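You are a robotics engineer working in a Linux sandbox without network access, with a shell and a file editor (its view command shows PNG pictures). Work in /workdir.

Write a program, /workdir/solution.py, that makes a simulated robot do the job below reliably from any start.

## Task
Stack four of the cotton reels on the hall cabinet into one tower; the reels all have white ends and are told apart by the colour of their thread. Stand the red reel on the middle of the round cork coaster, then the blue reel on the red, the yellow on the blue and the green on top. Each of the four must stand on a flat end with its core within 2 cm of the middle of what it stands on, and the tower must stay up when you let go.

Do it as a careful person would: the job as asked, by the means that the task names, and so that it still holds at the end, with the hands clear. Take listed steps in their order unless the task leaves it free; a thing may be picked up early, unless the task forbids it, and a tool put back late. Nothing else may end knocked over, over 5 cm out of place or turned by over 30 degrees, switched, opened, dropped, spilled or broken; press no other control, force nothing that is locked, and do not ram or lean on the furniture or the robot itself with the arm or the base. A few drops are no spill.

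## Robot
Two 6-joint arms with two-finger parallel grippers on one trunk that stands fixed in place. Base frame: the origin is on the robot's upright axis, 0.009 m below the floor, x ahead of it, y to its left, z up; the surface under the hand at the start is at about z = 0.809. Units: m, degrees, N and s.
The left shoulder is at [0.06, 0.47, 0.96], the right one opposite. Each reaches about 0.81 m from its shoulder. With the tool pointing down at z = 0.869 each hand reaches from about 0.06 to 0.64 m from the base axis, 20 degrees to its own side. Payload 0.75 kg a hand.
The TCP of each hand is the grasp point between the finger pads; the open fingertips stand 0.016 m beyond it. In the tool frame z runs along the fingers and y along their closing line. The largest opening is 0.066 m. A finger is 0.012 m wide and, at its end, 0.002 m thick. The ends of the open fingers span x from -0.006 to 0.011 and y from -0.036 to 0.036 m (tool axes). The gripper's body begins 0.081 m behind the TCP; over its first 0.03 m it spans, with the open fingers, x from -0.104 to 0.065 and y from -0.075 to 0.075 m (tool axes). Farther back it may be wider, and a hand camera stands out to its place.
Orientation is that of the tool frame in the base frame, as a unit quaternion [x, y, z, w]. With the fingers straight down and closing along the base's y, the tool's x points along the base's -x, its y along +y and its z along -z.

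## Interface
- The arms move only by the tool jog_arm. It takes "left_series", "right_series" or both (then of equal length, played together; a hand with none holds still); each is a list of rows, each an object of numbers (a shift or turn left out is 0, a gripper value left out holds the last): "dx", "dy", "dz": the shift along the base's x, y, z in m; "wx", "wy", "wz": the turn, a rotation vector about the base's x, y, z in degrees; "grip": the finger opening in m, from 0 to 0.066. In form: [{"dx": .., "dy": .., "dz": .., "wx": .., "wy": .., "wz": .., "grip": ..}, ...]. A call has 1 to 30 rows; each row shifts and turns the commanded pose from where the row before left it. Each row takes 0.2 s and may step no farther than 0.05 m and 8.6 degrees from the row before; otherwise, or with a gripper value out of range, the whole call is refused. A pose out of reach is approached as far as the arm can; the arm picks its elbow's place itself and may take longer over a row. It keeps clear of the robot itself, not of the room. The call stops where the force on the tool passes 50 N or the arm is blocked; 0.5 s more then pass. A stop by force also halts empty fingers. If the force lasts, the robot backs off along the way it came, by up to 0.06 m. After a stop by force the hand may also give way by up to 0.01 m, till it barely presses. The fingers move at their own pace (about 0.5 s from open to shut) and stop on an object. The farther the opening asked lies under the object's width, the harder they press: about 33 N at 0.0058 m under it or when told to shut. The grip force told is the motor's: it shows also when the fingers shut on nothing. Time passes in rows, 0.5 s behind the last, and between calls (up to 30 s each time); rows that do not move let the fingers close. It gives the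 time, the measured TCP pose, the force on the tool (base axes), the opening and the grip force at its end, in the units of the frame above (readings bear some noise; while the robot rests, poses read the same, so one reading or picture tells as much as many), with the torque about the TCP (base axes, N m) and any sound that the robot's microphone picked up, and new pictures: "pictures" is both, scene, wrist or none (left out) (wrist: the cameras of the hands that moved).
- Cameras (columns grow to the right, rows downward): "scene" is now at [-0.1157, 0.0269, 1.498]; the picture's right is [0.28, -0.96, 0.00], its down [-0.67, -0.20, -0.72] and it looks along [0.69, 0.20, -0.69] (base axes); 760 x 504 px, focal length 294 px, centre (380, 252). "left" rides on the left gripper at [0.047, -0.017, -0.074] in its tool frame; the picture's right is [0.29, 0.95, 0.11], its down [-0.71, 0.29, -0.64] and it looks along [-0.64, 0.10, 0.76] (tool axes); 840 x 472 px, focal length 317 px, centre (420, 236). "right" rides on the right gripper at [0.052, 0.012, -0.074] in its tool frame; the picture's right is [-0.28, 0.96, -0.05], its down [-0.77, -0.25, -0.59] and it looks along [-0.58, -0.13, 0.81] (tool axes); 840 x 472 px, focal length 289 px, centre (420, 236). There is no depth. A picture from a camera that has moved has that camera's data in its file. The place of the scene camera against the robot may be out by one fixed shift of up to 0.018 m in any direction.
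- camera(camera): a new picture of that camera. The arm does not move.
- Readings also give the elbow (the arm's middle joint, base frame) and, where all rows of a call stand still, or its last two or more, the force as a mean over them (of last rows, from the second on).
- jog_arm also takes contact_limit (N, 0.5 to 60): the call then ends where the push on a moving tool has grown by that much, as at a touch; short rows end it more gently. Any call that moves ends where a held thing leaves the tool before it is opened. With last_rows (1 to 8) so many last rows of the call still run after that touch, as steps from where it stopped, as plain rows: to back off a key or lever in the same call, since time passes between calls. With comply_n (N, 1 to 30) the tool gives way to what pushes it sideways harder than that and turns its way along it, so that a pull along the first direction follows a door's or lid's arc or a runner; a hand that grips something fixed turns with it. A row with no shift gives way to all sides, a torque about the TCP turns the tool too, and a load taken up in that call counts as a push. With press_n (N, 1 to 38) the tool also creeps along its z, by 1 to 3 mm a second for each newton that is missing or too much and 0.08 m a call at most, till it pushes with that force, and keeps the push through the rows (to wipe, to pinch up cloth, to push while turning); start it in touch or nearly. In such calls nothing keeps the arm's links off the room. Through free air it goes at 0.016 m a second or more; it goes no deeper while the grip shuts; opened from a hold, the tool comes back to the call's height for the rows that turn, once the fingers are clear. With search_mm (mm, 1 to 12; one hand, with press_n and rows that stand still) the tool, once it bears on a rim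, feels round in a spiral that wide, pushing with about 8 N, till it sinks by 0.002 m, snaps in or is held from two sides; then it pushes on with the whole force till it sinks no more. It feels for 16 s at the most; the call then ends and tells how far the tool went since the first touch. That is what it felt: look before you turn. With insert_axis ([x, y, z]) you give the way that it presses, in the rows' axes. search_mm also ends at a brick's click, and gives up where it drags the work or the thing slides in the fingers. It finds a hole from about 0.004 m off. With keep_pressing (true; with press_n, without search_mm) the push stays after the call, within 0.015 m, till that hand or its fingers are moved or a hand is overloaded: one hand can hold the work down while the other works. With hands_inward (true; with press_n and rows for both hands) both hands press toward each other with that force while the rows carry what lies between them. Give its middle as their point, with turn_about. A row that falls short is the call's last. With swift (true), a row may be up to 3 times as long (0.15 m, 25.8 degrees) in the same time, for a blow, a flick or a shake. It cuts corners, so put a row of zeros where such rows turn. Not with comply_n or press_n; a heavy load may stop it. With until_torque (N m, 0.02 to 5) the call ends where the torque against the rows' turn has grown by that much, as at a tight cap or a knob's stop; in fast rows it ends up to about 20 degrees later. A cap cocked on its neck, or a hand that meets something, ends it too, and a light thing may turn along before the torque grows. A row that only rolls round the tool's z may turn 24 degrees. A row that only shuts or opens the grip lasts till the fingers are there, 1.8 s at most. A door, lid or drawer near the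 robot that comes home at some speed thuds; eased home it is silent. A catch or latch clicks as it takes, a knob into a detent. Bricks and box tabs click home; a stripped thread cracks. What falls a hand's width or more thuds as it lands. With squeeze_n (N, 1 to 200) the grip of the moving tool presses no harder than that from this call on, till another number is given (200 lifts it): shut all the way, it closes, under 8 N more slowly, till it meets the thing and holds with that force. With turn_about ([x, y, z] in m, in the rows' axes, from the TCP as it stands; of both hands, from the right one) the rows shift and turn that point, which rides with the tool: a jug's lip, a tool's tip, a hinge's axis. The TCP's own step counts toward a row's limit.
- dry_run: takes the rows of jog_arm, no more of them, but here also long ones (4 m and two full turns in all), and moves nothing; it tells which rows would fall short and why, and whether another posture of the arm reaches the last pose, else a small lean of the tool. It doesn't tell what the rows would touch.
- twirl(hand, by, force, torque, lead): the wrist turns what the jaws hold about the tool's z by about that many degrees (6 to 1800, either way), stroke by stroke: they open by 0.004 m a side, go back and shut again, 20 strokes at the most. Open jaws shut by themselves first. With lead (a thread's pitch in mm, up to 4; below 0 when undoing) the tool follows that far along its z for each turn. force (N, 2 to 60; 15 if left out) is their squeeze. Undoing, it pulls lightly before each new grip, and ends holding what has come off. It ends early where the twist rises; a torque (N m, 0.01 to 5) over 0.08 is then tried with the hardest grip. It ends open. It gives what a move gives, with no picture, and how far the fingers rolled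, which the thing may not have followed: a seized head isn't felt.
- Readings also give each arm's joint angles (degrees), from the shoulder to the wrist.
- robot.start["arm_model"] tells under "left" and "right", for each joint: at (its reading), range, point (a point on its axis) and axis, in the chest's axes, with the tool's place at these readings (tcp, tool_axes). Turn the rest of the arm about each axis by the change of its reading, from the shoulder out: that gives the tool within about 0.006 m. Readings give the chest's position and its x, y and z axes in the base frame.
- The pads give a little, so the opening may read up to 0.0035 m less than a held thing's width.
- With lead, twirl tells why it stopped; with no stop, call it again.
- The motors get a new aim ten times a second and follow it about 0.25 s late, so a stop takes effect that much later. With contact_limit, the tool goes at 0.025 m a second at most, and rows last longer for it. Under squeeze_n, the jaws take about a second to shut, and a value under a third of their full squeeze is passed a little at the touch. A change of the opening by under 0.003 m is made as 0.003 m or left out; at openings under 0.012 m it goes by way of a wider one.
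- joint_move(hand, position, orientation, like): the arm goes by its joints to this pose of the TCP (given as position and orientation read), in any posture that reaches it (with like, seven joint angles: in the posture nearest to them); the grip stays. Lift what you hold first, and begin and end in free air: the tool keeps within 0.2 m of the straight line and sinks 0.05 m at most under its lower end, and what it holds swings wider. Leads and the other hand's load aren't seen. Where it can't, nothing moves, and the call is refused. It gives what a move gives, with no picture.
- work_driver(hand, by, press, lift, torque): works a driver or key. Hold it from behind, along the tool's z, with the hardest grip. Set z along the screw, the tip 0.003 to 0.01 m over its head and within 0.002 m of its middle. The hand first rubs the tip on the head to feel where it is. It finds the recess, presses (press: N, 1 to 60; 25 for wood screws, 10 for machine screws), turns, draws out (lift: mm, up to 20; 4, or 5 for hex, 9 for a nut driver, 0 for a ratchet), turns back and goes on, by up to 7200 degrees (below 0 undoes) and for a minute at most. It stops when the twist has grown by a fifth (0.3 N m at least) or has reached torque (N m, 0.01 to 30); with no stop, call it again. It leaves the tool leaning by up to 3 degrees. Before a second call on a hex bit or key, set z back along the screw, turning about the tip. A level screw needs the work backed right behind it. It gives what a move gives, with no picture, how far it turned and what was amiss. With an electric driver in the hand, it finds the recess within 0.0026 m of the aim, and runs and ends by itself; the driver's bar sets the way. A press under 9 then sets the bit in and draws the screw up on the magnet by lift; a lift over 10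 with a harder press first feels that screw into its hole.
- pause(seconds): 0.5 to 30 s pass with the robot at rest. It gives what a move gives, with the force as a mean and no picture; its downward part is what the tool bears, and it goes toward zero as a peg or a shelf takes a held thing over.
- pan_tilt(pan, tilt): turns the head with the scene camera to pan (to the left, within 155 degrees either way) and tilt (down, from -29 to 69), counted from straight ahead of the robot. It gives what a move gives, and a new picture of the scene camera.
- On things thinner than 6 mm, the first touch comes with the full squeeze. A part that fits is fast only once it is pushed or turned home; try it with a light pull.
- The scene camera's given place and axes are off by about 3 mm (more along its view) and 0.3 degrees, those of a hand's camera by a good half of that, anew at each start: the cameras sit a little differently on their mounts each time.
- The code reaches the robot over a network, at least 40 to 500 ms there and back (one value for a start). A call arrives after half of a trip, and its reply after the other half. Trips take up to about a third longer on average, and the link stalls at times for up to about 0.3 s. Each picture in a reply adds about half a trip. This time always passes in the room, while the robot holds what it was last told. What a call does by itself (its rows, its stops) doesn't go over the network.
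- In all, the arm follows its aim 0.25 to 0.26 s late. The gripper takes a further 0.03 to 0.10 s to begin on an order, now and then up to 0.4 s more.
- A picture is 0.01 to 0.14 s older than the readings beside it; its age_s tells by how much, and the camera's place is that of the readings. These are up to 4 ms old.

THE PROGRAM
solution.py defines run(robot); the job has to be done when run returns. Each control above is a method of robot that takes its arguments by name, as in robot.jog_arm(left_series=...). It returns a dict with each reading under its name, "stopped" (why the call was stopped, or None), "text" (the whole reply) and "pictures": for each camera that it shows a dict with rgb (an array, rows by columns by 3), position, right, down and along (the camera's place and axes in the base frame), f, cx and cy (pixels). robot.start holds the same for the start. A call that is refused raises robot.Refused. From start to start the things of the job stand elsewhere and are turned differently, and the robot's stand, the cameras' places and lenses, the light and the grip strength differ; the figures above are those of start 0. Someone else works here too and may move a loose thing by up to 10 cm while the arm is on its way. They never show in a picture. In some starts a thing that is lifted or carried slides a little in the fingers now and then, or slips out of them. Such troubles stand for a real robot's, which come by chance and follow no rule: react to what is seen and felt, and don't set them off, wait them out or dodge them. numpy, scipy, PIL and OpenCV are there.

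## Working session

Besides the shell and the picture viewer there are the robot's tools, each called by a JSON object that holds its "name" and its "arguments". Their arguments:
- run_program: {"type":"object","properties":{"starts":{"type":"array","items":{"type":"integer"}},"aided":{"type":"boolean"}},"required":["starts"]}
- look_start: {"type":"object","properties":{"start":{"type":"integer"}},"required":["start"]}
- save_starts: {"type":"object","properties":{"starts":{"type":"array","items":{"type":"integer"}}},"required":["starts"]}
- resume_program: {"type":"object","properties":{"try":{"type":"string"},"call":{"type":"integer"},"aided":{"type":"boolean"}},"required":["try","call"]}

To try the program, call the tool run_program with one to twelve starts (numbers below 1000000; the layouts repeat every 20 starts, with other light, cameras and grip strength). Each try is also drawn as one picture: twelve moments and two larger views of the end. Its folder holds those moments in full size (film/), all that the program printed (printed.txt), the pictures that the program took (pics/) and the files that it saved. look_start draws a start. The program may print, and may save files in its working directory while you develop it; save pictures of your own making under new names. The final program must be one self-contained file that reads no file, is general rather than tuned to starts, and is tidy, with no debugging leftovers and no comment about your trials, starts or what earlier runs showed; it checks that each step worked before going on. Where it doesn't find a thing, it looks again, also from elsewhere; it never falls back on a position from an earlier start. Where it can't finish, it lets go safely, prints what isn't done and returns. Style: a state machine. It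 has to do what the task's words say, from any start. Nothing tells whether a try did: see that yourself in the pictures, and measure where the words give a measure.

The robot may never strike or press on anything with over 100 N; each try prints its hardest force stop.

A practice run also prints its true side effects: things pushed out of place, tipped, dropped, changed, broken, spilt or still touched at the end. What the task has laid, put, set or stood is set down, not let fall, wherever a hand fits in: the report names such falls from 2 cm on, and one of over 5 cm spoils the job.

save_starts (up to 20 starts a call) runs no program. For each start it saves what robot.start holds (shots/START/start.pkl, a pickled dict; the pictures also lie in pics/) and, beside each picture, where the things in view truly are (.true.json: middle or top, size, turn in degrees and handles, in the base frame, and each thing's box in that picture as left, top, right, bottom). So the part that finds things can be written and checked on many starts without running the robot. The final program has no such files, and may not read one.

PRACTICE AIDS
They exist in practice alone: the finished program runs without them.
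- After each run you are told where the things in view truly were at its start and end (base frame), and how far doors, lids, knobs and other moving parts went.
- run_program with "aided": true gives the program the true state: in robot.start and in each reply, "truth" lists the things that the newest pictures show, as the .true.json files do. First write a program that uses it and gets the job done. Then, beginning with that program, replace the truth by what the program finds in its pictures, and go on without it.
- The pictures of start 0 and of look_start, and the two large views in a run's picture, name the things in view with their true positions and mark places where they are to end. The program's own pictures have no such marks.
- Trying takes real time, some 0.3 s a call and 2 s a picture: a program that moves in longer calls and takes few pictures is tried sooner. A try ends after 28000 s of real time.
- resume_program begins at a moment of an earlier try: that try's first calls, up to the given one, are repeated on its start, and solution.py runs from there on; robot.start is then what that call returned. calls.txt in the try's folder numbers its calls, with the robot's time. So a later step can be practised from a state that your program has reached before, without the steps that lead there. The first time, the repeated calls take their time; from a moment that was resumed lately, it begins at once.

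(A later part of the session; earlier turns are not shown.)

```bash
cd /workdir && sed -n 1,420p solution.py
```

```text
"""Stack the red, blue, yellow and green cotton reels on the cork coaster.

The scene camera maps the cabinet top. A planner chooses the hand and a slanted
grasp that is in reach and clear of everything else. At that slant the hand
camera sees both the held reel and what it is to stand on, so grasping and
setting down are steered by sight. The class Job at the end is the state machine.
"""
from copy import copy
from dataclasses import dataclass, replace
from enum import Enum, auto
from itertools import product

import cv2
import numpy as np
from scipy import ndimage
from scipy.spatial import cKDTree
from scipy.spatial.transform import Rotation

ORDER = ("red", "blue", "yellow", "green")
HANDS = ("left", "right")
UP = np.array([0.0, 0.0, 1.0])
RING = np.array([[np.cos(a), np.sin(a), 0] for a in np.radians(range(0, 360, 5))])

# Sizes of the things, m.
REEL_HEIGHT = 0.030
HALF = REEL_HEIGHT / 2
END_RADIUS = 0.0147
END_THICKNESS = 0.003
THREAD_RADIUS = 0.0135
COASTER_RADIUS = 0.05
COASTER_THICKNESS = 0.006
ROUGH_HEIGHT = 0.80     # plane of the scene camera's map; the hand cameras measure the real one

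# Colours are log ratios (red against cyan, green against blue), balanced on the wood.
WOOD = np.array([0.30, 0.24])
WOOD_HUE = 38
GAUDY = 1.2             # a saturation that neither wood nor cork reaches
# Thread: hue and its tolerance in degrees; the saturation where it begins to count, and in full.
THREADS = {"red": (-3, 25, 0.25, 0.9), "blue": (219, 27, 0.2, 0.75),
           "yellow": (56, 12, 0.5, 0.9), "green": (140, 38, 0.2, 0.75)}
# Least scores of a reel's outline in the scene camera: on the tower, and anywhere else.
TOWER_FIT, FAR_FIT = 0.19, 0.3
# The same in a hand camera: fair, and beyond doubt.
FAIR_FIT, GOOD_FIT = 0.33, 0.55
# The least sum of both cameras' scores for a thing to be picked up as a reel.
JOINT_FIT = 0.88
# A sharpness that an outline reaches only when most of it is in the picture.
WHOLE_OUTLINE = 1.2

# Grasping: openings (m), squeeze (N), height of the TCP over a reel's centre (m).
WIDE, NARROW, SQUEEZE, GRASP_RISE = 0.066, 0.046, 20, 0.0115
PITCH_RANGE = (-30, 50)             # slants at which the gripper's body stays off the top
SWIVELS = np.arange(-105, 106, 15)  # turns away from the line from the shoulder
LOOKOUTS = ((0.02, 0, -0.11), (0.07, 0, -0.17))     # from a grasp, in the tool frame
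SAFE_LEAN = 27                      # a reel let go at this lean settles on its end
WALL_GAP = 0.01                     # between the cabinet and the wall

# Least forward lean of each upper arm, degrees: a boiler hangs just behind the left shoulder.
ARM_LEAN = {"left": 9, "right": -20}

RANDOM = np.random.default_rng(0)


# ---------------------------------------------------------------- geometry

def norm(v):
    return np.linalg.norm(v, axis=-1)


def unit(v):
    return v / (norm(v)[..., None] + 1e-12)


def flat(v):
    """The horizontal part of a vector."""
    return v * np.array([1.0, 1.0, 0.0])


def angle(a, b):
    return np.degrees(np.arccos(np.clip(unit(a) @ unit(b), -1, 1)))


def bearing(v):
    """The direction of a vector on the map, in degrees."""
    return np.degrees(np.arctan2(v[1], v[0]))


def corner(a, b, opposite):
    """The angle between two sides of a triangle."""
    return np.degrees(np.arccos(np.clip((a * a + b * b - opposite ** 2) / (2 * a * b), -1, 1)))


def turn(rotation_vector):
    return Rotation.from_rotvec(rotation_vector, degrees=True).as_matrix()


def turn_between(a, b):
    """The least rotation that takes direction a to direction b."""
    return turn(unit(np.cross(a, b)) * angle(a, b))


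def frame_around(direction):
    """Three orthonormal rows, the last of which is the direction."""
    last = unit(direction)
    first = unit(np.cross(last, np.eye(3)[np.argmin(abs(last))]))
    return np.array([first, np.cross(last, first), last])


def level_grid(within, step):
    """Horizontal offsets that fill a square."""
    line = step * np.arange(-round(within / step), round(within / step) + 1)
    return np.stack(np.meshgrid(line, line, [0.0]), -1).reshape(-1, 3)


def ramp(x, zero, one):
    return np.clip((x - zero) / (one - zero), 0, 1)


def maximise(score, start, spread, rounds=12, count=200):
    """Cross-entropy search; score rates a batch of parameter rows."""
    mean, cover = np.array(start, float), np.diag(np.square(spread) + 1e-14)
    for _ in range(rounds):
        steps = RANDOM.standard_normal((count, len(mean))) @ np.linalg.cholesky(cover).T
        steps[0] = 0
        best = steps[np.argsort(-score(mean + steps))[:count // 8]]
        mean = mean + best.mean(0)
        cover = 0.15 * cover + 0.4 * best.T @ best / len(best) + 0.45 * np.cov(best.T)
    return mean


# ---------------------------------------------------------------- pictures

class View:
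    """One picture with its camera, and the maps that are derived from it."""

    def __init__(self, picture, far=False):
        self.far = far
        self.place = np.array(picture["position"], float)
        self.axes = np.array([picture[k] for k in ("right", "down", "along")], float)
        self.f = picture["f"]
        self.middle = np.array([picture["cx"], picture["cy"]]) - 0.5
        self.rgb = cv2.GaussianBlur(np.asarray(picture["rgb"], np.float32), (0, 0),
                                    0.4 if far else 0.7)
        self.light = np.log(self.rgb.mean(2) + 8)
        r, g, b = np.moveaxis(np.log(self.rgb + 8), 2, 0)
        self.colour = np.dstack([r - (g + b) / 2, 0.866 * (g - b)])
        self.colour += WOOD - self.wood_colour()
        self.saturation = norm(self.colour)
        self.hue = np.degrees(np.arctan2(self.colour[..., 1], self.colour[..., 0]))
        self.visible = np.pad(np.ones_like(self.light[4:-4, 4:-4]), 4)
        self.maps = {}

    def wood_colour(self):
        x, y = np.meshgrid(np.arange(0.22, 0.6, 0.004), np.arange(-0.4, 0.45, 0.004))
        pixels = self.project(np.stack([x, y, np.full_like(x, ROUGH_HEIGHT)], -1))
        colours, peaks = self.sample(self.colour, pixels), self.sample(self.rgb.max(2), pixels)
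        warm = (colours.min(2) > 0) & (norm(colours) < 0.6) & (peaks > 55)
        unclipped = warm & (peaks < 252)
        if unclipped.sum() > 0.2 * warm.sum():
            warm = unclipped
        return np.median(colours[warm], 0) if warm.sum() > 100 else 0.65 * WOOD

    def project(self, points):
        local = (points - self.place) @ self.axes.T
        return self.middle + self.f * local[..., :2] / np.maximum(local[..., 2:], 1e-3)

    def ray(self, pixels):
        """Directions through the pixels, of unit depth."""
        return (pixels - self.middle) / self.f @ self.axes[:2] + self.axes[2]

    def on_plane(self, pixels, height):
        rays = self.ray(pixels)
        return self.place + rays * (height - self.place[2]) / np.minimum(rays[..., 2:], -1e-3)

    def scale(self, point):
        """Pixels per metre at a point."""
        return self.f / max((point - self.place) @ self.axes[2], 0.03)

    def without(self, *reels):
        """This view with some reels in the foreground masked out."""
        view = copy(self)
        view.visible, view.maps = self.visible.copy(), {}
        for reel in reels:
            corners = self.project(reel.points(0.0008)).round().astype(np.int32)
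            cv2.fillConvexPoly(view.visible, cv2.convexHull(corners), 0)
        return view

    @staticmethod
    def sample(image, pixels):
        """The image's values at a two-dimensional array of pixels; zero outside."""
        return cv2.remap(image, np.clip(pixels, -9, 9999).astype(np.float32), None,
                         cv2.INTER_LINEAR)

    def cached(self, key, make):
        if key not in self.maps:
            self.maps[key] = make().astype(np.float32)
        return self.maps[key]

    def darkness(self):
        """How much darker than its surroundings each pixel is."""
        return self.cached("dark", lambda: np.log(
            cv2.medianBlur(self.rgb.mean(2).astype(np.uint8), 25) + 8.0) - self.light)

    def likeness(self, colour):
        """How much each pixel looks like a thread, a white end, cork or wood: 0 to 1."""
        def near_hue(hue, width):
            return ramp(abs((self.hue - hue + 180) % 360 - 180), 1.3 * width, 0.8 * width)

        def make():
            if colour == "white":
                lit = ramp(self.darkness(), 0.3, 0.05) if self.far else ramp(self.light, 3.1, 3.6)
                return ramp(self.saturation, 0.33, 0.15) * lit
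            if colour == "wood":
                return near_hue(WOOD_HUE, 18) * ramp(self.saturation, 0.12, 0.24)
            if colour == "cork":    # not capped at 1: wood in the shade is warm too
                warmth = self.saturation * (1 + 8 / (self.rgb.mean(2) + 4)) - 1.05 * norm(WOOD)
                return near_hue(WOOD_HUE, 16) * np.maximum(warmth, 0) / 0.2
            hue, width, pale, full = THREADS[colour]
            if self.far:    # small patches are washed out, but stand out by being dark
                return (near_hue(hue, max(width, 22)) * ramp(self.saturation, 0.17, 0.4)
                        * ramp(self.darkness(), 0.1, 0.35))
            lit = ramp(self.rgb.max(2), 12, 40) if colour == "blue" else 1   # not the fingers
            return near_hue(hue, width) * ramp(self.saturation, pale, full) * lit
        return self.cached(colour, make)

    def slope(self, colour, blur):
        """Gradient of a likeness, scaled so that a clean border gives 1."""
        def make():
            steps = np.dstack(np.gradient(self.likeness(colour))[::-1]) * self.visible[..., None]
            return cv2.GaussianBlur(steps, (0, 0), blur) * 2.5 * np.hypot(blur, 0.8)
        return self.cached((colour, blur), make)

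    def contrast(self, pixels, normals):
        """Strength of the picture's edges across the normals, whatever their colours."""
        def make():
            v, u = np.gradient(8 * np.sqrt(self.rgb + 8), axis=(0, 1))
            return np.dstack([(u * u).mean(2), (u * v).mean(2), (v * v).mean(2)])
        uu, uv, vv = np.moveaxis(self.sample(self.cached("edges", make), pixels), -1, 0)
        u, v = normals[..., 0], normals[..., 1]
        return 0.5 * np.log1p(abs(uu * u * u + 2 * uv * u * v + vv * v * v))

    def patches(self, colour, least):
        """Middle and area of each patch of a thread's colour, largest first."""
        mask = (self.likeness(colour) > 0.5).astype(np.uint8)
        if not self.far:
            mask = cv2.morphologyEx(mask, cv2.MORPH_OPEN, np.ones((3, 3), np.uint8))
        _, _, stats, middles = cv2.connectedComponentsWithStats(mask)
        found = [(m, s[cv2.CC_STAT_AREA]) for m, s in zip(middles[1:], stats[1:])]
        return sorted((p for p in found if p[1] >= least), key=lambda p: -p[1])


# ---------------------------------------------------------------- reels in a picture

@dataclass
class Reel:
    colour: str
    centre: np.ndarray
    axis: np.ndarray
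    score: float = 0.0      # how well the colours along its outline agree
    sharpness: float = 0.0  # how closely its outline follows the edges

    @property
    def upright(self):
        return abs(self.axis[2]) > 0.75

    def points(self, grow=0.0):
        """Points round the ends and the waist."""
        around, height = np.meshgrid(np.radians(np.arange(0, 360, 22.5)), [-1, 0, 1])
        radius = END_RADIUS + grow
        local = np.stack([radius * np.cos(around), radius * np.sin(around),
                          (HALF + grow) * height], -1)
        return self.centre + local.reshape(-1, 3) @ frame_around(self.axis)

    def moved(self, shift, rotation=np.eye(3)):
        """This reel turned about the origin, then shifted."""
        return replace(self, centre=rotation @ self.centre + shift, axis=rotation @ self.axis)


# The stretches of a reel's outline: the thread's borders with the two ends, the
# thread's sides, and the rim of the near end. The rim of the far end follows them.
BORDERS, SIDES, RIM = slice(0, 28), slice(28, 40), slice(40, 64)


def outline(view, centres, axes):
    """Pixels and inward normals along the outlines of a batch of reels."""
    sight = view.place - centres
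    along = (sight * axes).sum(-1, keepdims=True)
    across = sight - along * axes
    axes = np.where(along < 0, -axes, axes)
    front = unit(across)
    side = np.cross(axes, front)
    limb = np.arccos(np.minimum(THREAD_RADIUS / (norm(across) + 1e-9), 1))[:, None]
    inner = HALF - END_THICKNESS
    heights = np.linspace(-0.9 * inner, 0.4 * inner, 7)

    def arc(first, last, count=15):
        return np.radians(np.linspace(first, last, count))[None]

    pixels, normals = [], []
    for radius, around, height in ((END_RADIUS, arc(55, -55), inner),
                                   (THREAD_RADIUS, arc(-70, 70), -inner),
                                   (THREAD_RADIUS, limb, heights),
                                   (THREAD_RADIUS, -limb, heights[::-1]),
                                   (END_RADIUS, arc(66, 90, 4), inner),
                                   (END_RADIUS, arc(-90, -66, 4), inner),
                                   (END_RADIUS, limb, np.linspace(inner, HALF, 3)),
                                   (END_RADIUS, -limb, np.linspace(HALF, inner, 3)),
                                   (END_RADIUS, arc(90, 270), HALF),
                                   (END_RADIUS, arc(-80, -40, 5), -HALF),
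                                   (END_RADIUS, arc(40, 80, 5), -HALF),
                                   (END_RADIUS, limb, np.linspace(-HALF, -inner, 4)),
                                   (END_RADIUS, -limb, np.linspace(-inner, -HALF, 4))):
        line = view.project(centres[:, None] + np.reshape(height, (1, -1, 1)) * axes[:, None]
                            + radius * np.cos(around)[..., None] * front[:, None]
                            + radius * np.sin(around)[..., None] * side[:, None])
        pixels.append((line[:, 1:] + line[:, :-1]) / 2)
        normals.append(unit(np.diff(line, axis=1))[..., ::-1] * [1, -1])
    return np.concatenate(pixels, 1), np.concatenate(normals, 1)


def agreement(view, colour, pixels, normals, blur):
    """How well the colours change across each outline point as a reel's would: up to 1."""
    thread = (view.sample(view.slope(colour, blur), pixels) * normals).sum(-1)
    white = (view.sample(view.slope("white", blur), pixels) * normals).sum(-1)
    fits = 0.65 * thread - 0.35 * white
    fits[:, SIDES] = thread[:, SIDES]
    fits[:, RIM.start:] = white[:, RIM.start:]
    return fits


def fit_reel(view, guess, slack, lean, known=np.zeros(3)):
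    """Fit a reel's outline to a close picture, within about slack (m) and lean (degrees).

    Along the direction `known`, the guess is better than the picture and is kept.
    """
    shifts = frame_around(known if known.any() else guess.centre - view.place)
    leans = frame_around(guess.axis)[:2]
    lean = np.radians(lean)
    scale = view.scale(guess.centre)
    depth = 0 if known.any() else norm(guess.centre - view.place) / REEL_HEIGHT
    doubt = np.array([2 * slack, 2 * slack, 2 * slack, lean, lean])

    def pose(x):
        return guess.centre + x[:, :3] @ shifts, unit(guess.axis + x[:, 3:] @ leans)

    def score(x, blur, sharp):
        pixels, normals = outline(view, *pose(x))
        fits = agreement(view, guess.colour, pixels, normals, blur)
        if sharp is not None:
            fits[:, SIDES] *= 0.3     # sheen and shade falsify the colour there
            fits = 0.6 * sharp * (fits + view.contrast(pixels, normals))
        return fits.mean(1) - 0.01 * np.square(x / doubt).sum(1)

    def refine(x, reach, sharp=None):
        blur, sway = max(1.0, round(0.6 * reach * scale)), min(lean, 40 * reach)
        spread = [reach, reach, min(reach, 0.003) * depth, sway, sway]
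        return maximise(lambda rows: score(rows, blur, sharp), x, spread)

    def judge(x):
        pixels, normals = outline(view, *pose(x[None]))
        weights = view.sample(view.visible, pixels)
        fits = agreement(view, guess.colour, pixels, normals, max(1.0, round(0.0006 * scale)))
        sharpness = np.mean(weights * (fits + view.contrast(pixels, normals)))
        weights[:, RIM.start:] *= 0.4
        near, far = np.split(pixels[:, BORDERS], 2, axis=1)
        thread = 0.7 * near + 0.3 * far[:, ::-1]
        dye = np.where(view.sample(view.visible, thread) > 0.5,
                       view.sample(view.likeness(guess.colour), thread), 0.2).mean()
        return ramp(dye, 0.03, 0.2) * (fits * weights).sum() / max(weights.sum(), 24), sharpness

    rough = refine(refine(np.zeros(5), slack), 0.0016)
    fine = refine(rough, 0.0007, view.sample(view.visible, outline(view, *pose(rough[None]))[0]))
    centres, axes = pose(fine[None])
    return Reel(guess.colour, centres[0], axes[0], *np.maximum(judge(rough), judge(fine)))


def track_held_reel(view, last, hinge):
    """Fit a reel that may have slid between the fingers, or swung about their closing line."""
    still = fit_reel(view, last, 0.002, 1.5, known=last.centre - view.place)
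    if (norm(still.centre - last.centre) < 0.001 and angle(still.axis, last.axis) < 1.5
            and still.sharpness > 0.9 * last.sharpness):
        return still
    tries = [fit_reel(view, replace(still, axis=turn(hinge * swing) @ last.axis), 0.006, 4)
             for swing in range(-40, 41, 10)]
    best = fit_reel(view, max(tries, key=lambda reel: reel.sharpness), 0.002, 2)
    return max(tries + [best, still], key=lambda reel: reel.sharpness + 0.04 * (reel is still))


def search_reel(view, expected, within):
    """Find a reel, standing or lying, in a close picture near where it is expected."""
    attitudes = [(expected.axis, 6), (UP, 6)] + [(axis, 15) for axis in RING[:len(RING) // 2:6]]
    guesses = []
    for middle, area in view.patches(expected.colour, 40)[:8]:
        centre = view.on_plane(middle, expected.centre[2])
        share = area / (2 * THREAD_RADIUS * view.scale(centre)) ** 2
        if norm(centre - expected.centre) < within + 0.03 and 0.03 < share < 4:
            for axis, lean in attitudes:
                thread = outline(view, centre[None], axis[None])[0][0, :RIM.start].mean(0)
                guesses.append((view.on_plane(2 * middle - thread, centre[2]), axis, lean))
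    found = []
    for centre, axis, lean in guesses + [(expected.centre, expected.axis, 6)]:
        reel = Reel(expected.colour, centre, axis)
        for slack in (0.008, 0.003):
            reel = fit_reel(view, reel, slack, lean)
        shift = reel.centre - expected.centre
        if reel.score > FAIR_FIT and norm(shift) < within and shift[2] > -0.03:
            merit = reel.score - 5 * abs(shift[2])      # a false fit tends to be off in height
            if merit > GOOD_FIT:
                return reel
            found.append((merit, reel))
    return max(found, key=lambda entry: entry[0])[1] if found else None


def match_far_reel(view, colour, centre, axes, within=0.012, rim=True):
    """The best match of a reel in a distant picture, on a level grid about a centre."""
    centres = centre + level_grid(within, 0.0015)
    best = None
    for axis in axes:
        pixels, normals = outline(view, centres, np.tile(axis, (len(centres), 1)))
        scores = agreement(view, colour, pixels, normals, 0.9)[:, :RIM.stop if rim else RIM.start]
```

View /workdir/runs/026_start925639/film.png

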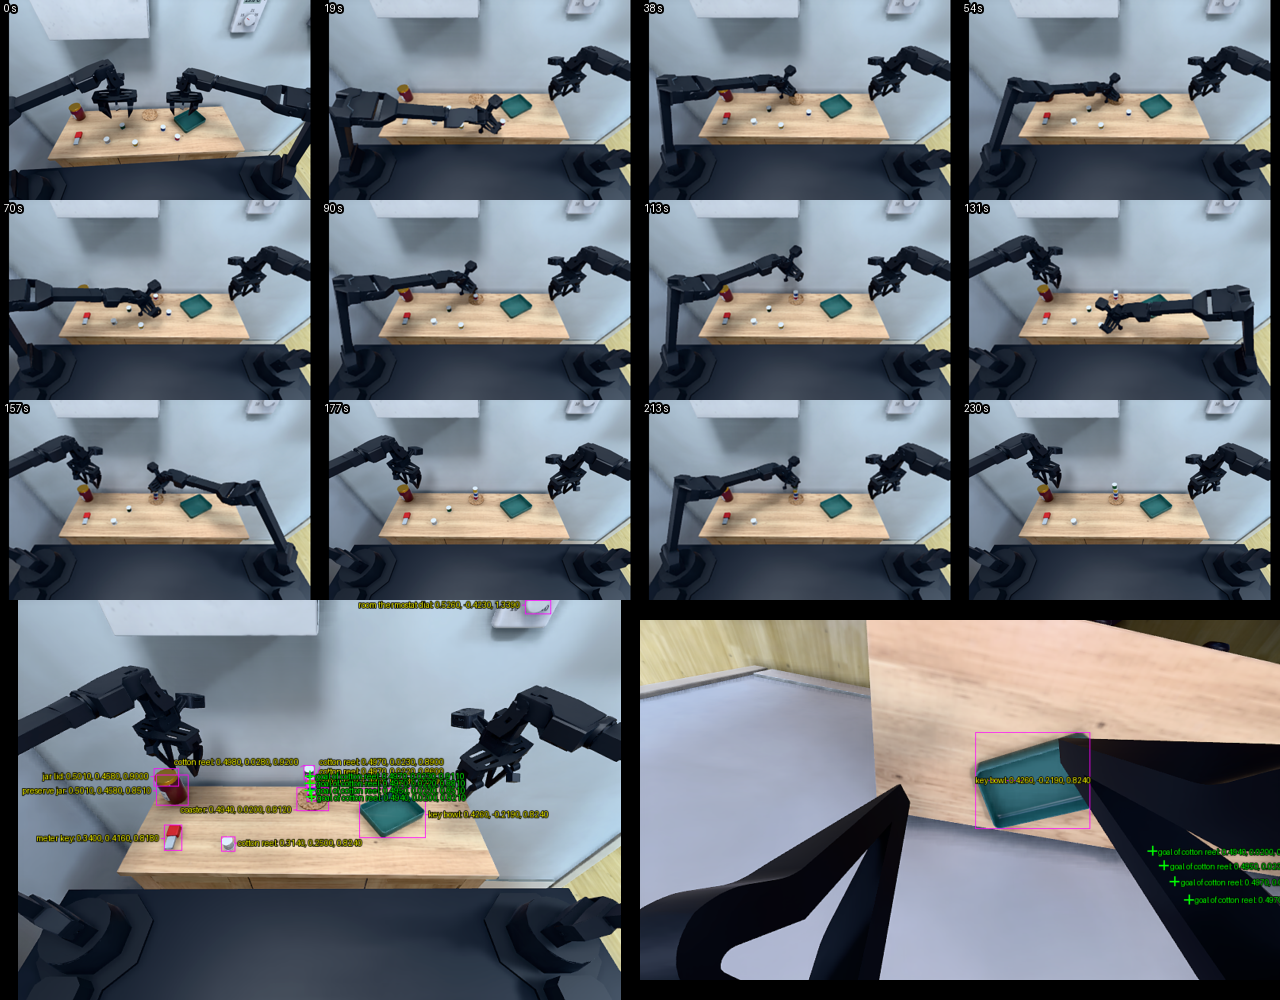

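```bash
cd /workdir && sed -n 420,900p solution.py
```

```text
        scores = agreement(view, colour, pixels, normals, 0.9)[:, :RIM.stop if rim else RIM.start]
        scores = scores.mean(1)
        if best is None or scores.max() > best.score:
            best = Reel(colour, centres[scores.argmax()], axis, scores.max())
    return best


# ---------------------------------------------------------------- the coaster in a picture

def find_coaster(view, centres):
    """The middle of the coaster's top face, sought about these points; or None."""
    visible = view.visible * (view.light > 3.4)
    visible = cv2.erode(cv2.dilate(visible, np.ones((5, 5))), np.ones((7, 7)))

    def rate(fits, weights):
        return (fits * weights).sum(1) / np.maximum(weights.sum(1), 0.4 * weights.shape[1])

    inside, outside = (view.project(centres[:, None] + share * COASTER_RADIUS * RING[::2])
                       for share in (0.88, 1.14))
    steps = view.sample(view.likeness("cork"), inside) - view.sample(view.likeness("cork"), outside)
    guess = centres[rate(np.tanh(steps),
                         view.sample(visible, inside) * view.sample(visible, outside)).argmax()]
    shifts = frame_around(guess - view.place)
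    depth = 0.5 * norm(guess - view.place) / COASTER_RADIUS

    def rim(x):
        """The outline runs round the top face behind, and round the foot in front."""
        front = (view.place - guess) @ RING.T > COASTER_RADIUS
        points = (guess + (x @ shifts)[:, None] + COASTER_RADIUS * RING
                  - COASTER_THICKNESS * front[:, None] * UP)
        pixels = view.project(points)
        ahead = view.project(points + 0.001 * np.cross(UP, RING))
        return pixels, unit(ahead - pixels)[..., ::-1] * [1, -1]

    def score(x, reach, weights, sharp=0.0):
        """x holds the shifts across and along the line of sight."""
        pixels, normals = rim(x)
        slope = view.slope("cork", max(1.0, round(0.5 * reach * view.scale(guess))))
        fits = np.tanh((view.sample(slope, pixels) * normals).sum(-1))
        return (rate(fits + sharp * view.contrast(pixels, normals), weights)
                - 0.01 * np.square(x[:, 2] / (0.004 * depth)))

    x = np.zeros(3)
    for reach, sharp in ((0.005, 0.0), (0.002, 0.3)):
        weights = view.sample(visible, rim(x[None])[0])
        x = maximise(lambda rows: score(rows, reach, weights, sharp), x,
                     [reach, reach, reach * depth])
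    return guess + x @ shifts if score(x[None], 0.002, weights)[0] > 0.36 else None


# ---------------------------------------------------------------- the map of the cabinet top

class Map:
    """What the scene camera shows of the cabinet top, laid out at ROUGH_HEIGHT."""

    MIDDLE = np.array([0.4, 0.0, ROUGH_HEIGHT])

    def __init__(self, view, believed):
        """believed(reel) is false for a match that a closer look has already refuted."""
        self.view, self.believed = view, believed
        self.find_edges(view)
        places = self.MIDDLE + COASTER_THICKNESS * UP + level_grid(0.3, 0.005)
        self.find_tower(view, find_coaster(view, places[self.on_top(places, 0.03)]))
        found = [self.find_loose(view, colour) for colour in ORDER[len(self.tower):]]
        self.loose = {reel.colour: reel for reel in found if reel is not None}
        self.find_clutter(view)

    def find_edges(self, view):
        """The back edge, along which the wall runs, and the front edge."""
        depths, lengths = np.arange(0.15, 0.8, 0.002), np.arange(-0.35, 0.4, 0.01)

        def profile(image, normal):
            points = depths[:, None, None] * normal + lengths[:, None] * np.cross(UP, normal)
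            return view.sample(image, view.project(points + ROUGH_HEIGHT * UP))

        normals = [turn(UP * yaw)[:, 0] for yaw in np.arange(-15, 15.1, 0.5)]
        drops = np.array([-ndimage.gaussian_filter1d(
            profile(view.likeness("wood"), n).mean(1), 1.5, order=1) for n in normals])
        best, at = np.unravel_index((drops * (depths > 0.4)).argmax(), drops.shape)
        self.to_wall, self.back = normals[best], depths[at]
        rise = np.median(ndimage.gaussian_filter1d(
            profile(view.light, self.to_wall), 1.5, axis=0, order=1), axis=1)
        steps = depths[(rise > 0.03) & (depths < self.back - 0.2)]
        self.front = steps.max() if len(steps) else self.back - 0.3

    def on_top(self, points, margin=0.0):
        depth = points @ self.to_wall
        return (depth > self.front + margin) & (depth < self.back - margin)

    def find_tower(self, view, coaster):
        """The reels that stand on the coaster in the right order."""
        self.coaster, self.tower = None, []
        if coaster is None:
            return
        self.coaster = view.on_plane(view.project(coaster), ROUGH_HEIGHT + COASTER_THICKNESS)
        centre = self.coaster + HALF * UP
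        for colour in ORDER:
            reel = match_far_reel(view, colour, centre, [UP], 0.015, rim=False)
            fits = reel.score > TOWER_FIT and norm(reel.centre - centre) < 0.016
            if not fits or not self.believed(reel):
                break
            self.tower.append(reel)
            centre = reel.centre + REEL_HEIGHT * UP

    def find_loose(self, view, colour):
        """The best match for a loose reel of this colour, or None."""
        lying = RING[:len(RING) // 2:3]
        found = []
        for middle, area in view.patches(colour, 8):
            centre = view.on_plane(middle, ROUGH_HEIGHT + HALF)
            if self.coaster is not None and norm(flat(centre - self.coaster)) < COASTER_RADIUS:
                centre = view.on_plane(middle, self.coaster[2] + HALF)
            if (self.on_top(centre, -0.03) and abs(centre[1]) < 0.6
                    and area < 1.5 * (REEL_HEIGHT * view.scale(centre)) ** 2):
                standing = match_far_reel(view, colour, centre, [UP], 0.018)
                fallen = match_far_reel(view, colour, centre, lying, 0.009)
                found.append(standing if standing.score > 0.85 * fallen.score else fallen)
        return max((reel for reel in found if reel.score > FAR_FIT and self.believed(reel)),
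                   key=lambda reel: reel.score, default=None)

    def find_clutter(self, view):
        """The tops of columns on a grid that hold whatever is neither wood nor cork.

        A slim thing may be as tall as its outline allows; a broad one is taken to be low.
        """
        step = 0.006
        points = (self.MIDDLE + level_grid(90 * step, step)).reshape(181, 181, 3)
        daylight = np.median(view.sample(view.light, view.project(points))[self.on_top(points)])
        other = np.float32((view.likeness("wood") < 0.3) | (view.saturation > GAUDY)
                           | (view.light < daylight - 0.85))
        taken = (view.sample(other, view.project(points)) > 0.5) & self.on_top(points, 0.008)
        taken = ndimage.binary_opening(taken, np.ones((2, 2)))
        if self.coaster is not None:
            taken &= norm(points - self.coaster) > COASTER_RADIUS + step    # cork has dark specks
        broad = ndimage.distance_transform_edt(taken, step) > 0.052
        rising = ndimage.distance_transform_edt(~broad, step) > 0.095
        core = cv2.erode(cv2.dilate(other, np.ones((5, 5))), np.ones((8, 8)))
        tops = points.copy()
        for height in np.arange(0, 0.19, 0.02):
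            rising &= view.sample(core, view.project(points + height * UP)) > 0.5
            tops[rising] = points[rising] + height * UP
        self.clutter = tops[taken]

    def clutter_without(self, reels):
        """The clutter that is not accounted for by these reels."""
        free = cv2.erode(self.view.without(*reels).visible, np.ones((7, 7)))
        feet = self.view.project(flat(self.clutter) + ROUGH_HEIGHT * UP)
        return self.clutter[self.view.sample(free, feet[None])[0] > 0.5]


# ---------------------------------------------------------------- the arms

class Setback(Exception):
    """A step did not work; the state machine recovers from it."""


def tool_axes(yaw, pitch):
    """Tool axes (columns) for fingers that slant by pitch from the vertical towards yaw."""
    return turn(UP * yaw) @ turn([0, -pitch, 0]) @ np.diag([-1.0, 1.0, -1.0])


class Arm:
    """One arm. Its readings are corrected by the tilt that its camera has measured."""

    RISING_LEAD = 0.036     # how far the command runs ahead of a rising hand, per metre of reach
    SINKING_LEAD = (-0.012, 0.007)

    def __init__(self, robot, side):
        self.robot, self.side = robot, side
        model = robot.start["arm_model"][side]
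        shoulder, elbow, wrist = (np.array(model["point"][i]) for i in (1, 3, 5))
        self.upper, self.fore = norm(elbow - shoulder), norm(wrist - elbow)
        self.hand = norm(np.array(model["tcp"]) - wrist)
        self.shoulder = shoulder + robot.start["chest position"]
        self.tilt = np.eye(3)
        self.offset = np.zeros(3)   # from the map to this arm's readings
        self.calibrated = False
        self.lead = 0.0             # commanded height above the reached one
        self.view = None
        self.read(robot.start)
        self.camera = self.to_tool(self.view.place)
        self.camera_body = self.to_tool(self.view.place - 0.01 * self.view.axes[2])

    def read(self, reply):
        self.position = np.array(reply[f"{self.side}_position"], float)
        self.axes = self.tilt @ Rotation.from_quat(reply[f"{self.side}_orientation"]).as_matrix()
        self.opening = reply[f"{self.side}_gripper_width"]
        if self.side in (reply.get("pictures") or {}):
            self.view = View(reply["pictures"][self.side])
            self.tilt_view(self.tilt)

    def tilt_view(self, rotation):
        self.view.place = self.position + rotation @ (self.view.place - self.position)
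        self.view.axes = self.view.axes @ rotation.T

    def level_on(self, reel):
        """Take a standing reel as a plumb line; gives the reel in the corrected frame."""
        if angle(reel.axis, UP) > 9:
            return reel
        rotation = turn_between(reel.axis, UP)
        self.tilt, self.axes = rotation @ self.tilt, rotation @ self.axes
        self.tilt_view(rotation)
        return reel.moved(-self.position).moved(self.position, rotation)

    def to_tool(self, point):
        return (point - self.position) @ self.axes

    def heading(self, point):
        return bearing(point - self.shoulder)

    def swivel(self, position, axes):
        """How far the hand is turned away from the line from the shoulder."""
        return (bearing(axes[:, 1]) - self.heading(position) + 90) % 360 - 180

    def run(self, rows, look=False, **options):
        reply = self.robot.jog_arm(**{f"{self.side}_series": rows},
                                   pictures="wrist" if look else "none", **options)
        aimed = self.position[2] + self.lead + sum(row.get("dz", 0) for row in rows)
        self.read(reply)
        self.lead = float(np.clip(aimed - self.position[2], -0.02, 0.03))
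        if reply["stopped"] or "out of reach" in reply["text"]:
            self.lead = 0.0     # the robot has set its command anew
        if reply["stopped"]:
            raise Setback(f"the {self.side} arm was stopped: {reply['stopped']}")

    def look(self):
        self.run([{"dx": 0.0}], look=True)

    def nudge(self, shift, axes=None, speed=0.03, look=False, lead=None):
        """Shift the command, turn the tool to the given axes, and let the arm settle.

        First the command swings about the shoulder to the given lead. That takes up
        the joint's play, and the hand stays where it is.
        """
        spin = np.zeros(3)
        if axes is not None:
            spin = Rotation.from_matrix(axes @ self.axes.T).as_rotvec(degrees=True)
        count = int(np.clip(np.ceil(max(norm(shift) / (0.2 * speed), norm(spin) / 5)), 1, 26))
        shares = np.linspace(0, 1, count + 1)[:, None]
        out = np.array([self.into_reach(self.position + s * shift, turn(s * spin) @ self.axes)
                        for s in shares])
        bulge = np.maximum(norm(out) - np.linspace(norm(out[0]), norm(out[-1]), count + 1), 0)
        path = shares * shift + bulge[:, None] * unit(out)
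        steps = [np.r_[step, spin / count] for step in np.diff(path, axis=0)]
        if lead is None:
            lead = min(self.lead, 0.003) if shift[2] < 0 else self.lead
        if lead != self.lead:
            reach = self.position - self.shoulder
            swing = np.cross(flat(reach), UP) * (lead - self.lead) / norm(flat(reach)) ** 2
            steps.insert(0, np.r_[np.cross(swing, reach), np.degrees(swing)])
        rows = [dict(zip(("dx", "dy", "dz", "wx", "wy", "wz"), s.tolist())) for s in steps]
        self.run(rows + [{"dx": 0.0}] * (3 if look else 1), look)

    def go(self, position, axes=None, speed=0.12, look=False):
        """Move to a place, with the lead that suits the way the shoulder will turn."""
        final = self.axes if axes is None else axes
        position = position + self.into_reach(position, final)
        if abs(self.swivel(position, final) - self.swivel(self.position, self.axes)) > 130:
            halfway = (self.position + position) / 2    # the short way round may pass a stop
            self.nudge(halfway - self.position, tool_axes(self.heading(halfway), 15), speed)
        lift = self.elevation(position, final) - self.elevation(self.position, self.axes)
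        if lift > 0.5:
            lead = max(self.lead, self.RISING_LEAD * norm(flat(self.position - self.shoulder)))
        else:
            lead = min(self.lead, 0.0)
        self.nudge(position - self.position, axes, speed, look, lead)
        if lift < -3:
            self.lead = float(np.clip(self.lead, *self.SINKING_LEAD))

    def rise_to(self, height, look=False):
        if height > self.position[2] + 0.005 or look:
            self.go(flat(self.position) + UP * max(height, self.position[2]), speed=0.09, look=look)

    def grip(self, opening):
        self.run([{"grip": float(min(opening, WIDE))}, {"dx": 0.0}, {"dx": 0.0}], squeeze_n=SQUEEZE)

    def park(self, aside=0.73):
        """Draw the hand aside, out of the scene camera's way."""
        place = np.array([0.3, aside * self.shoulder[1], ROUGH_HEIGHT + 0.23])
        axes = tool_axes(self.heading(place), 0)
        place += self.into_reach(place, axes)
        if norm(place - self.position) > 0.035:
            self.rise_to(ROUGH_HEIGHT + 0.2)
            self.go(place, axes, speed=0.17)

    def wrist(self, position, axes):
        """The wrist as seen from the shoulder."""
        return position - self.hand * axes[:, 2] - self.shoulder

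    def elevation(self, position, axes):
        """The angle of the upper arm from straight down."""
        wrist = self.wrist(position, axes)
        return angle(wrist, -UP) + corner(self.upper, norm(wrist), self.fore)

    def into_reach(self, position, axes):
        """The level shift that a pose needs for the arm to keep its least lean and some bend."""
        wrist = self.wrist(position, axes)
        lean = np.radians(ARM_LEAN[self.side])
        drop = min(abs(self.upper * np.cos(lean) - wrist[2]), self.fore)
        least = self.upper * np.sin(lean) + np.sqrt(self.fore ** 2 - drop ** 2)
        most = np.sqrt(max((self.upper + self.fore - 0.008) ** 2 - wrist[2] ** 2, 0))
        distance = norm(flat(wrist))
        return unit(flat(wrist)) * (np.clip(distance, least, most) - distance)

    def strain(self, position, axes):
        """A cost for stretching the arm or twisting its wrist; infinite out of reach."""
        fingers, wrist = axes[:, 2], self.wrist(position, axes)
        spare = self.upper + self.fore - norm(wrist)
        swivel = abs(self.swivel(position, axes))
        if (spare < 0.012 or norm(flat(wrist)) < 0.12 or swivel > 120
                or self.into_reach(position, axes).any()):
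            return np.inf
        elbow_axis = unit(np.cross(UP, wrist))
        forearm = turn(elbow_axis * corner(self.fore, norm(wrist), self.upper)) @ unit(wrist)
        wrist_axis = np.cross(forearm, fingers)
        dip = wrist_axis @ elbow_axis   # where this passes zero, the wrist flips over
        if dip < 0.1 or angle(forearm, fingers) > 118 or angle(wrist_axis, axes[:, 1]) > 150:
            return np.inf
        return 3 * ramp(spare, 0.045, 0.012) ** 2 + 2 * ramp(dip, 0.3, 0.1)

    def boxes(self, opening):
        """The gripper as boxes in the tool frame: lower and upper corners."""
        inner = opening / 2
        boxes = [((-0.022, -0.076, -0.108), (0.022, 0.076, -0.079)),
                 ((-0.036, -0.03, -0.24), (0.036, 0.03, -0.1)),
                 ((-0.105, -0.024, -0.135), (-0.03, 0.024, -0.082)),
                 (self.camera_body - 0.011, self.camera_body + 0.011)]
        for x0, x1, thick, z0, z1 in ((-0.006, 0.007, 0.003, 0.008, 0.016),
                                      (-0.008, 0.014, 0.007, -0.004, 0.008),
                                      (-0.011, 0.022, 0.013, -0.02, -0.004),
                                      (-0.014, 0.031, 0.02, -0.036, -0.02),
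                                      (-0.019, 0.036, 0.028, -0.08, -0.036)):
            boxes += [((x0, inner, z0), (x1, inner + thick, z1)),
                      ((x0, -inner - thick, z0), (x1, -inner, z1))]
        return np.array(boxes)


# ---------------------------------------------------------------- planning

@dataclass
class Pose:
    """A tool pose on the map, with the opening of the fingers there and its cost."""
    position: np.ndarray
    axes: np.ndarray
    opening: float
    cost: float


@dataclass
class Plan:
    arm: Arm
    grasp: Pose
    goal: np.ndarray    # the point on the map on which the reel is to rest
    to_tower: bool
    stand: bool = True  # False: a lying reel is only moved
    yaw: float = None   # how the hand is to face as it lets go, where that matters
    cost: float = 0.0


def best_of(options):
    return min((o for o in options if np.isfinite(o.cost)), key=lambda o: o.cost, default=None)


class Planner:
    """Chooses how to move one reel among the other things on the map."""

    CORNERS = np.array(list(product((0, 1), repeat=3)))

    def __init__(self, chart, reel, others, stacked, shunned):
        self.map, self.reel, self.stacked, self.shunned = chart, reel, stacked, shunned
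        self.wall = max(chart.back, reel.centre @ chart.to_wall + END_RADIUS) + WALL_GAP
        self.clutter = chart.clutter_without([reel] + others + chart.tower)
        feet = flat(self.clutter) + ROUGH_HEIGHT * UP
        self.solid = np.concatenate([feet + UP * h for h in (0.01, 0.022, 0.033)]
                                    + [r.points() for r in others])
        self.tall = np.concatenate([feet[self.clutter[:, 2] > ROUGH_HEIGHT + h][::2] + UP * h
                                    for h in np.arange(0.05, 0.18, 0.02)])

    def tower_top(self):
        if self.stacked:
            return self.map.tower[self.stacked - 1].centre + HALF * UP
        return self.map.coaster

    @staticmethod
    def distance(points, position, axes, boxes):
        local = (points[norm(points - position + 0.08 * axes[:, 2]) < 0.2] - position) @ axes
        outside = np.maximum(boxes[:, None, 0] - local, local - boxes[:, None, 1])
        return norm(np.maximum(outside, 0)).min(initial=1.0)

    def rate(self, arm, position, axes, opening):
        """Cost a pose, together with the way to it along the fingers."""
        way = [position - axes[:, 2] * back for back in (0, 0.025, 0.05, 0.1)]
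        cost = max(arm.strain(p + arm.offset, axes) for p in (way[0], way[3], way[0] + 0.05 * UP))
        if np.isfinite(cost):
            boxes = arm.boxes(opening)
            corners = position + boxes[:, self.CORNERS, range(3)].reshape(-1, 3) @ axes.T
            room = min(self.wall - (corners @ self.map.to_wall).max(),
                       *(self.distance(self.solid, p, axes, boxes) for p in way))
            cost += 8 * ramp(room, 0.025, 0) ** 2 if room > 0.003 else np.inf
            way = way[::2] + [position + axes @ lookout for lookout in LOOKOUTS]
            room = min(self.distance(self.tall, p, axes, boxes) for p in way)
            cost += 8 * ramp(room, 0.04, 0) ** 2
            swivel, slant = arm.swivel(position, axes), angle(axes[:, 2], -UP)
            cost += (swivel / 50) ** 2 + ((slant - 28) / 14) ** 2 + 1.5 * (opening < WIDE)
            failures = sum(angle(tool[:, 0], axes[:, 0]) < 20 for place, tool in self.shunned
                           if norm(flat(place - position)) < 0.13)
            cost += 2 * max(failures - 1, 0)
        return Pose(position, axes, opening, cost)

    def grasp(self, arm, reel, axes, opening):
        """Cost a grasp: it should be square to the reel and leave its thread in view."""
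        pose = self.rate(arm, grasp_point(reel, axes), axes, opening)
        askew = 45 - abs(angle(axes[:, 1], reel.axis) % 90 - 45)
        end_on = abs(unit(axes @ arm.camera) @ reel.axis)
        pose.cost += (askew / 12) ** 2 + 8 * ramp(end_on, 0.75, 1)
        return pose

    def grasps(self, arms, reel, stand=True):
        """The best grasp of a reel for each arm and pitch that allows one, with that arm."""
        found = []
        for arm in arms:
            if reel.upright:
                pitches, yaws = range(15, 51, 5), arm.heading(reel.centre) + SWIVELS
            elif stand:     # by the thread and from beyond it, so that tipping forward raises it
                pitches, yaws = (-30, -22, -14), bearing(reel.axis) + np.array([0, 180])
            else:
                pitches, yaws = range(-10, 51, 10), bearing(reel.axis) + np.arange(0, 360, 15)
            for pitch in pitches:
                grasp = best_of(self.grasp(arm, reel, tool_axes(yaw, pitch), opening)
                                for yaw, opening in product(yaws, (WIDE, NARROW)))
                if grasp is not None:
                    found.append((arm, grasp))
        return found

    def release(self, plan, centre, up, slack=0.1):
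        """The best pose to let go of a held reel (centre and up in the tool frame), or None."""
        yaws = plan.arm.heading(plan.goal) + SWIVELS if plan.yaw is None else [plan.yaw]
        poses = []
        for x, _, z in (up, -up):
            level = np.degrees(np.arctan2(-x, -z))
            pitch = np.clip(level, *PITCH_RANGE)
            if abs(pitch - level) > (0 if plan.to_tower else SAFE_LEAN) + slack:
                continue
            for yaw, opening in product(yaws, (WIDE, NARROW)):
                axes = tool_axes(yaw, pitch)
                position = plan.goal + UP * depth_below(axes @ up) - axes @ centre
                poses.append(self.rate(plan.arm, position, axes, opening))
                poses[-1].cost += (abs(pitch - level) / 12) ** 2
        return best_of(poses)

    def cheapest(self, plans):
        """The plan whose grasp and release cost least, or None."""
        for plan in plans:
            grasp = plan.grasp
            up = self.reel.axis if plan.stand and not self.reel.upright else UP
            release = self.release(plan, (self.reel.centre - grasp.position) @ grasp.axes,
                                   up @ grasp.axes)
            plan.cost += np.inf if release is None else grasp.cost + release.cost
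        return best_of(plans)

    def free_spots(self, near):
        """Roomy places on the bare top, best first."""
        spots = Map.MIDDLE + level_grid(0.24, 0.02)
        spots = spots[self.map.on_top(spots, 0.06)
                      & (norm(flat(spots - self.map.coaster)) > COASTER_RADIUS + 0.035)]
        room = cKDTree(self.solid[:, :2]).query(spots[:, :2])[0]
        wall = self.map.back - spots @ self.map.to_wall
        merit = np.minimum(room, 0.12) + np.minimum(wall, 0.16) - 0.3 * norm(flat(spots - near))
        chosen = []
        for i in np.argsort(-merit):
            if room[i] > 0.04 and all(norm(spots[i] - other) > 0.05 for other in chosen):
                chosen.append(spots[i])
        return chosen[:6]

    def plan(self, arms, to_tower):
        """Straight to the tower if that can be done, else to a free spot on the way there."""
        upright, grasps = self.reel.upright, self.grasps(arms, self.reel)
        spots = self.free_spots(Map.MIDDLE if upright else self.reel.centre)
        goals = [(spot, False) for spot in spots]
        if to_tower and upright:
            goals.insert(0, (self.tower_top(), True))
```

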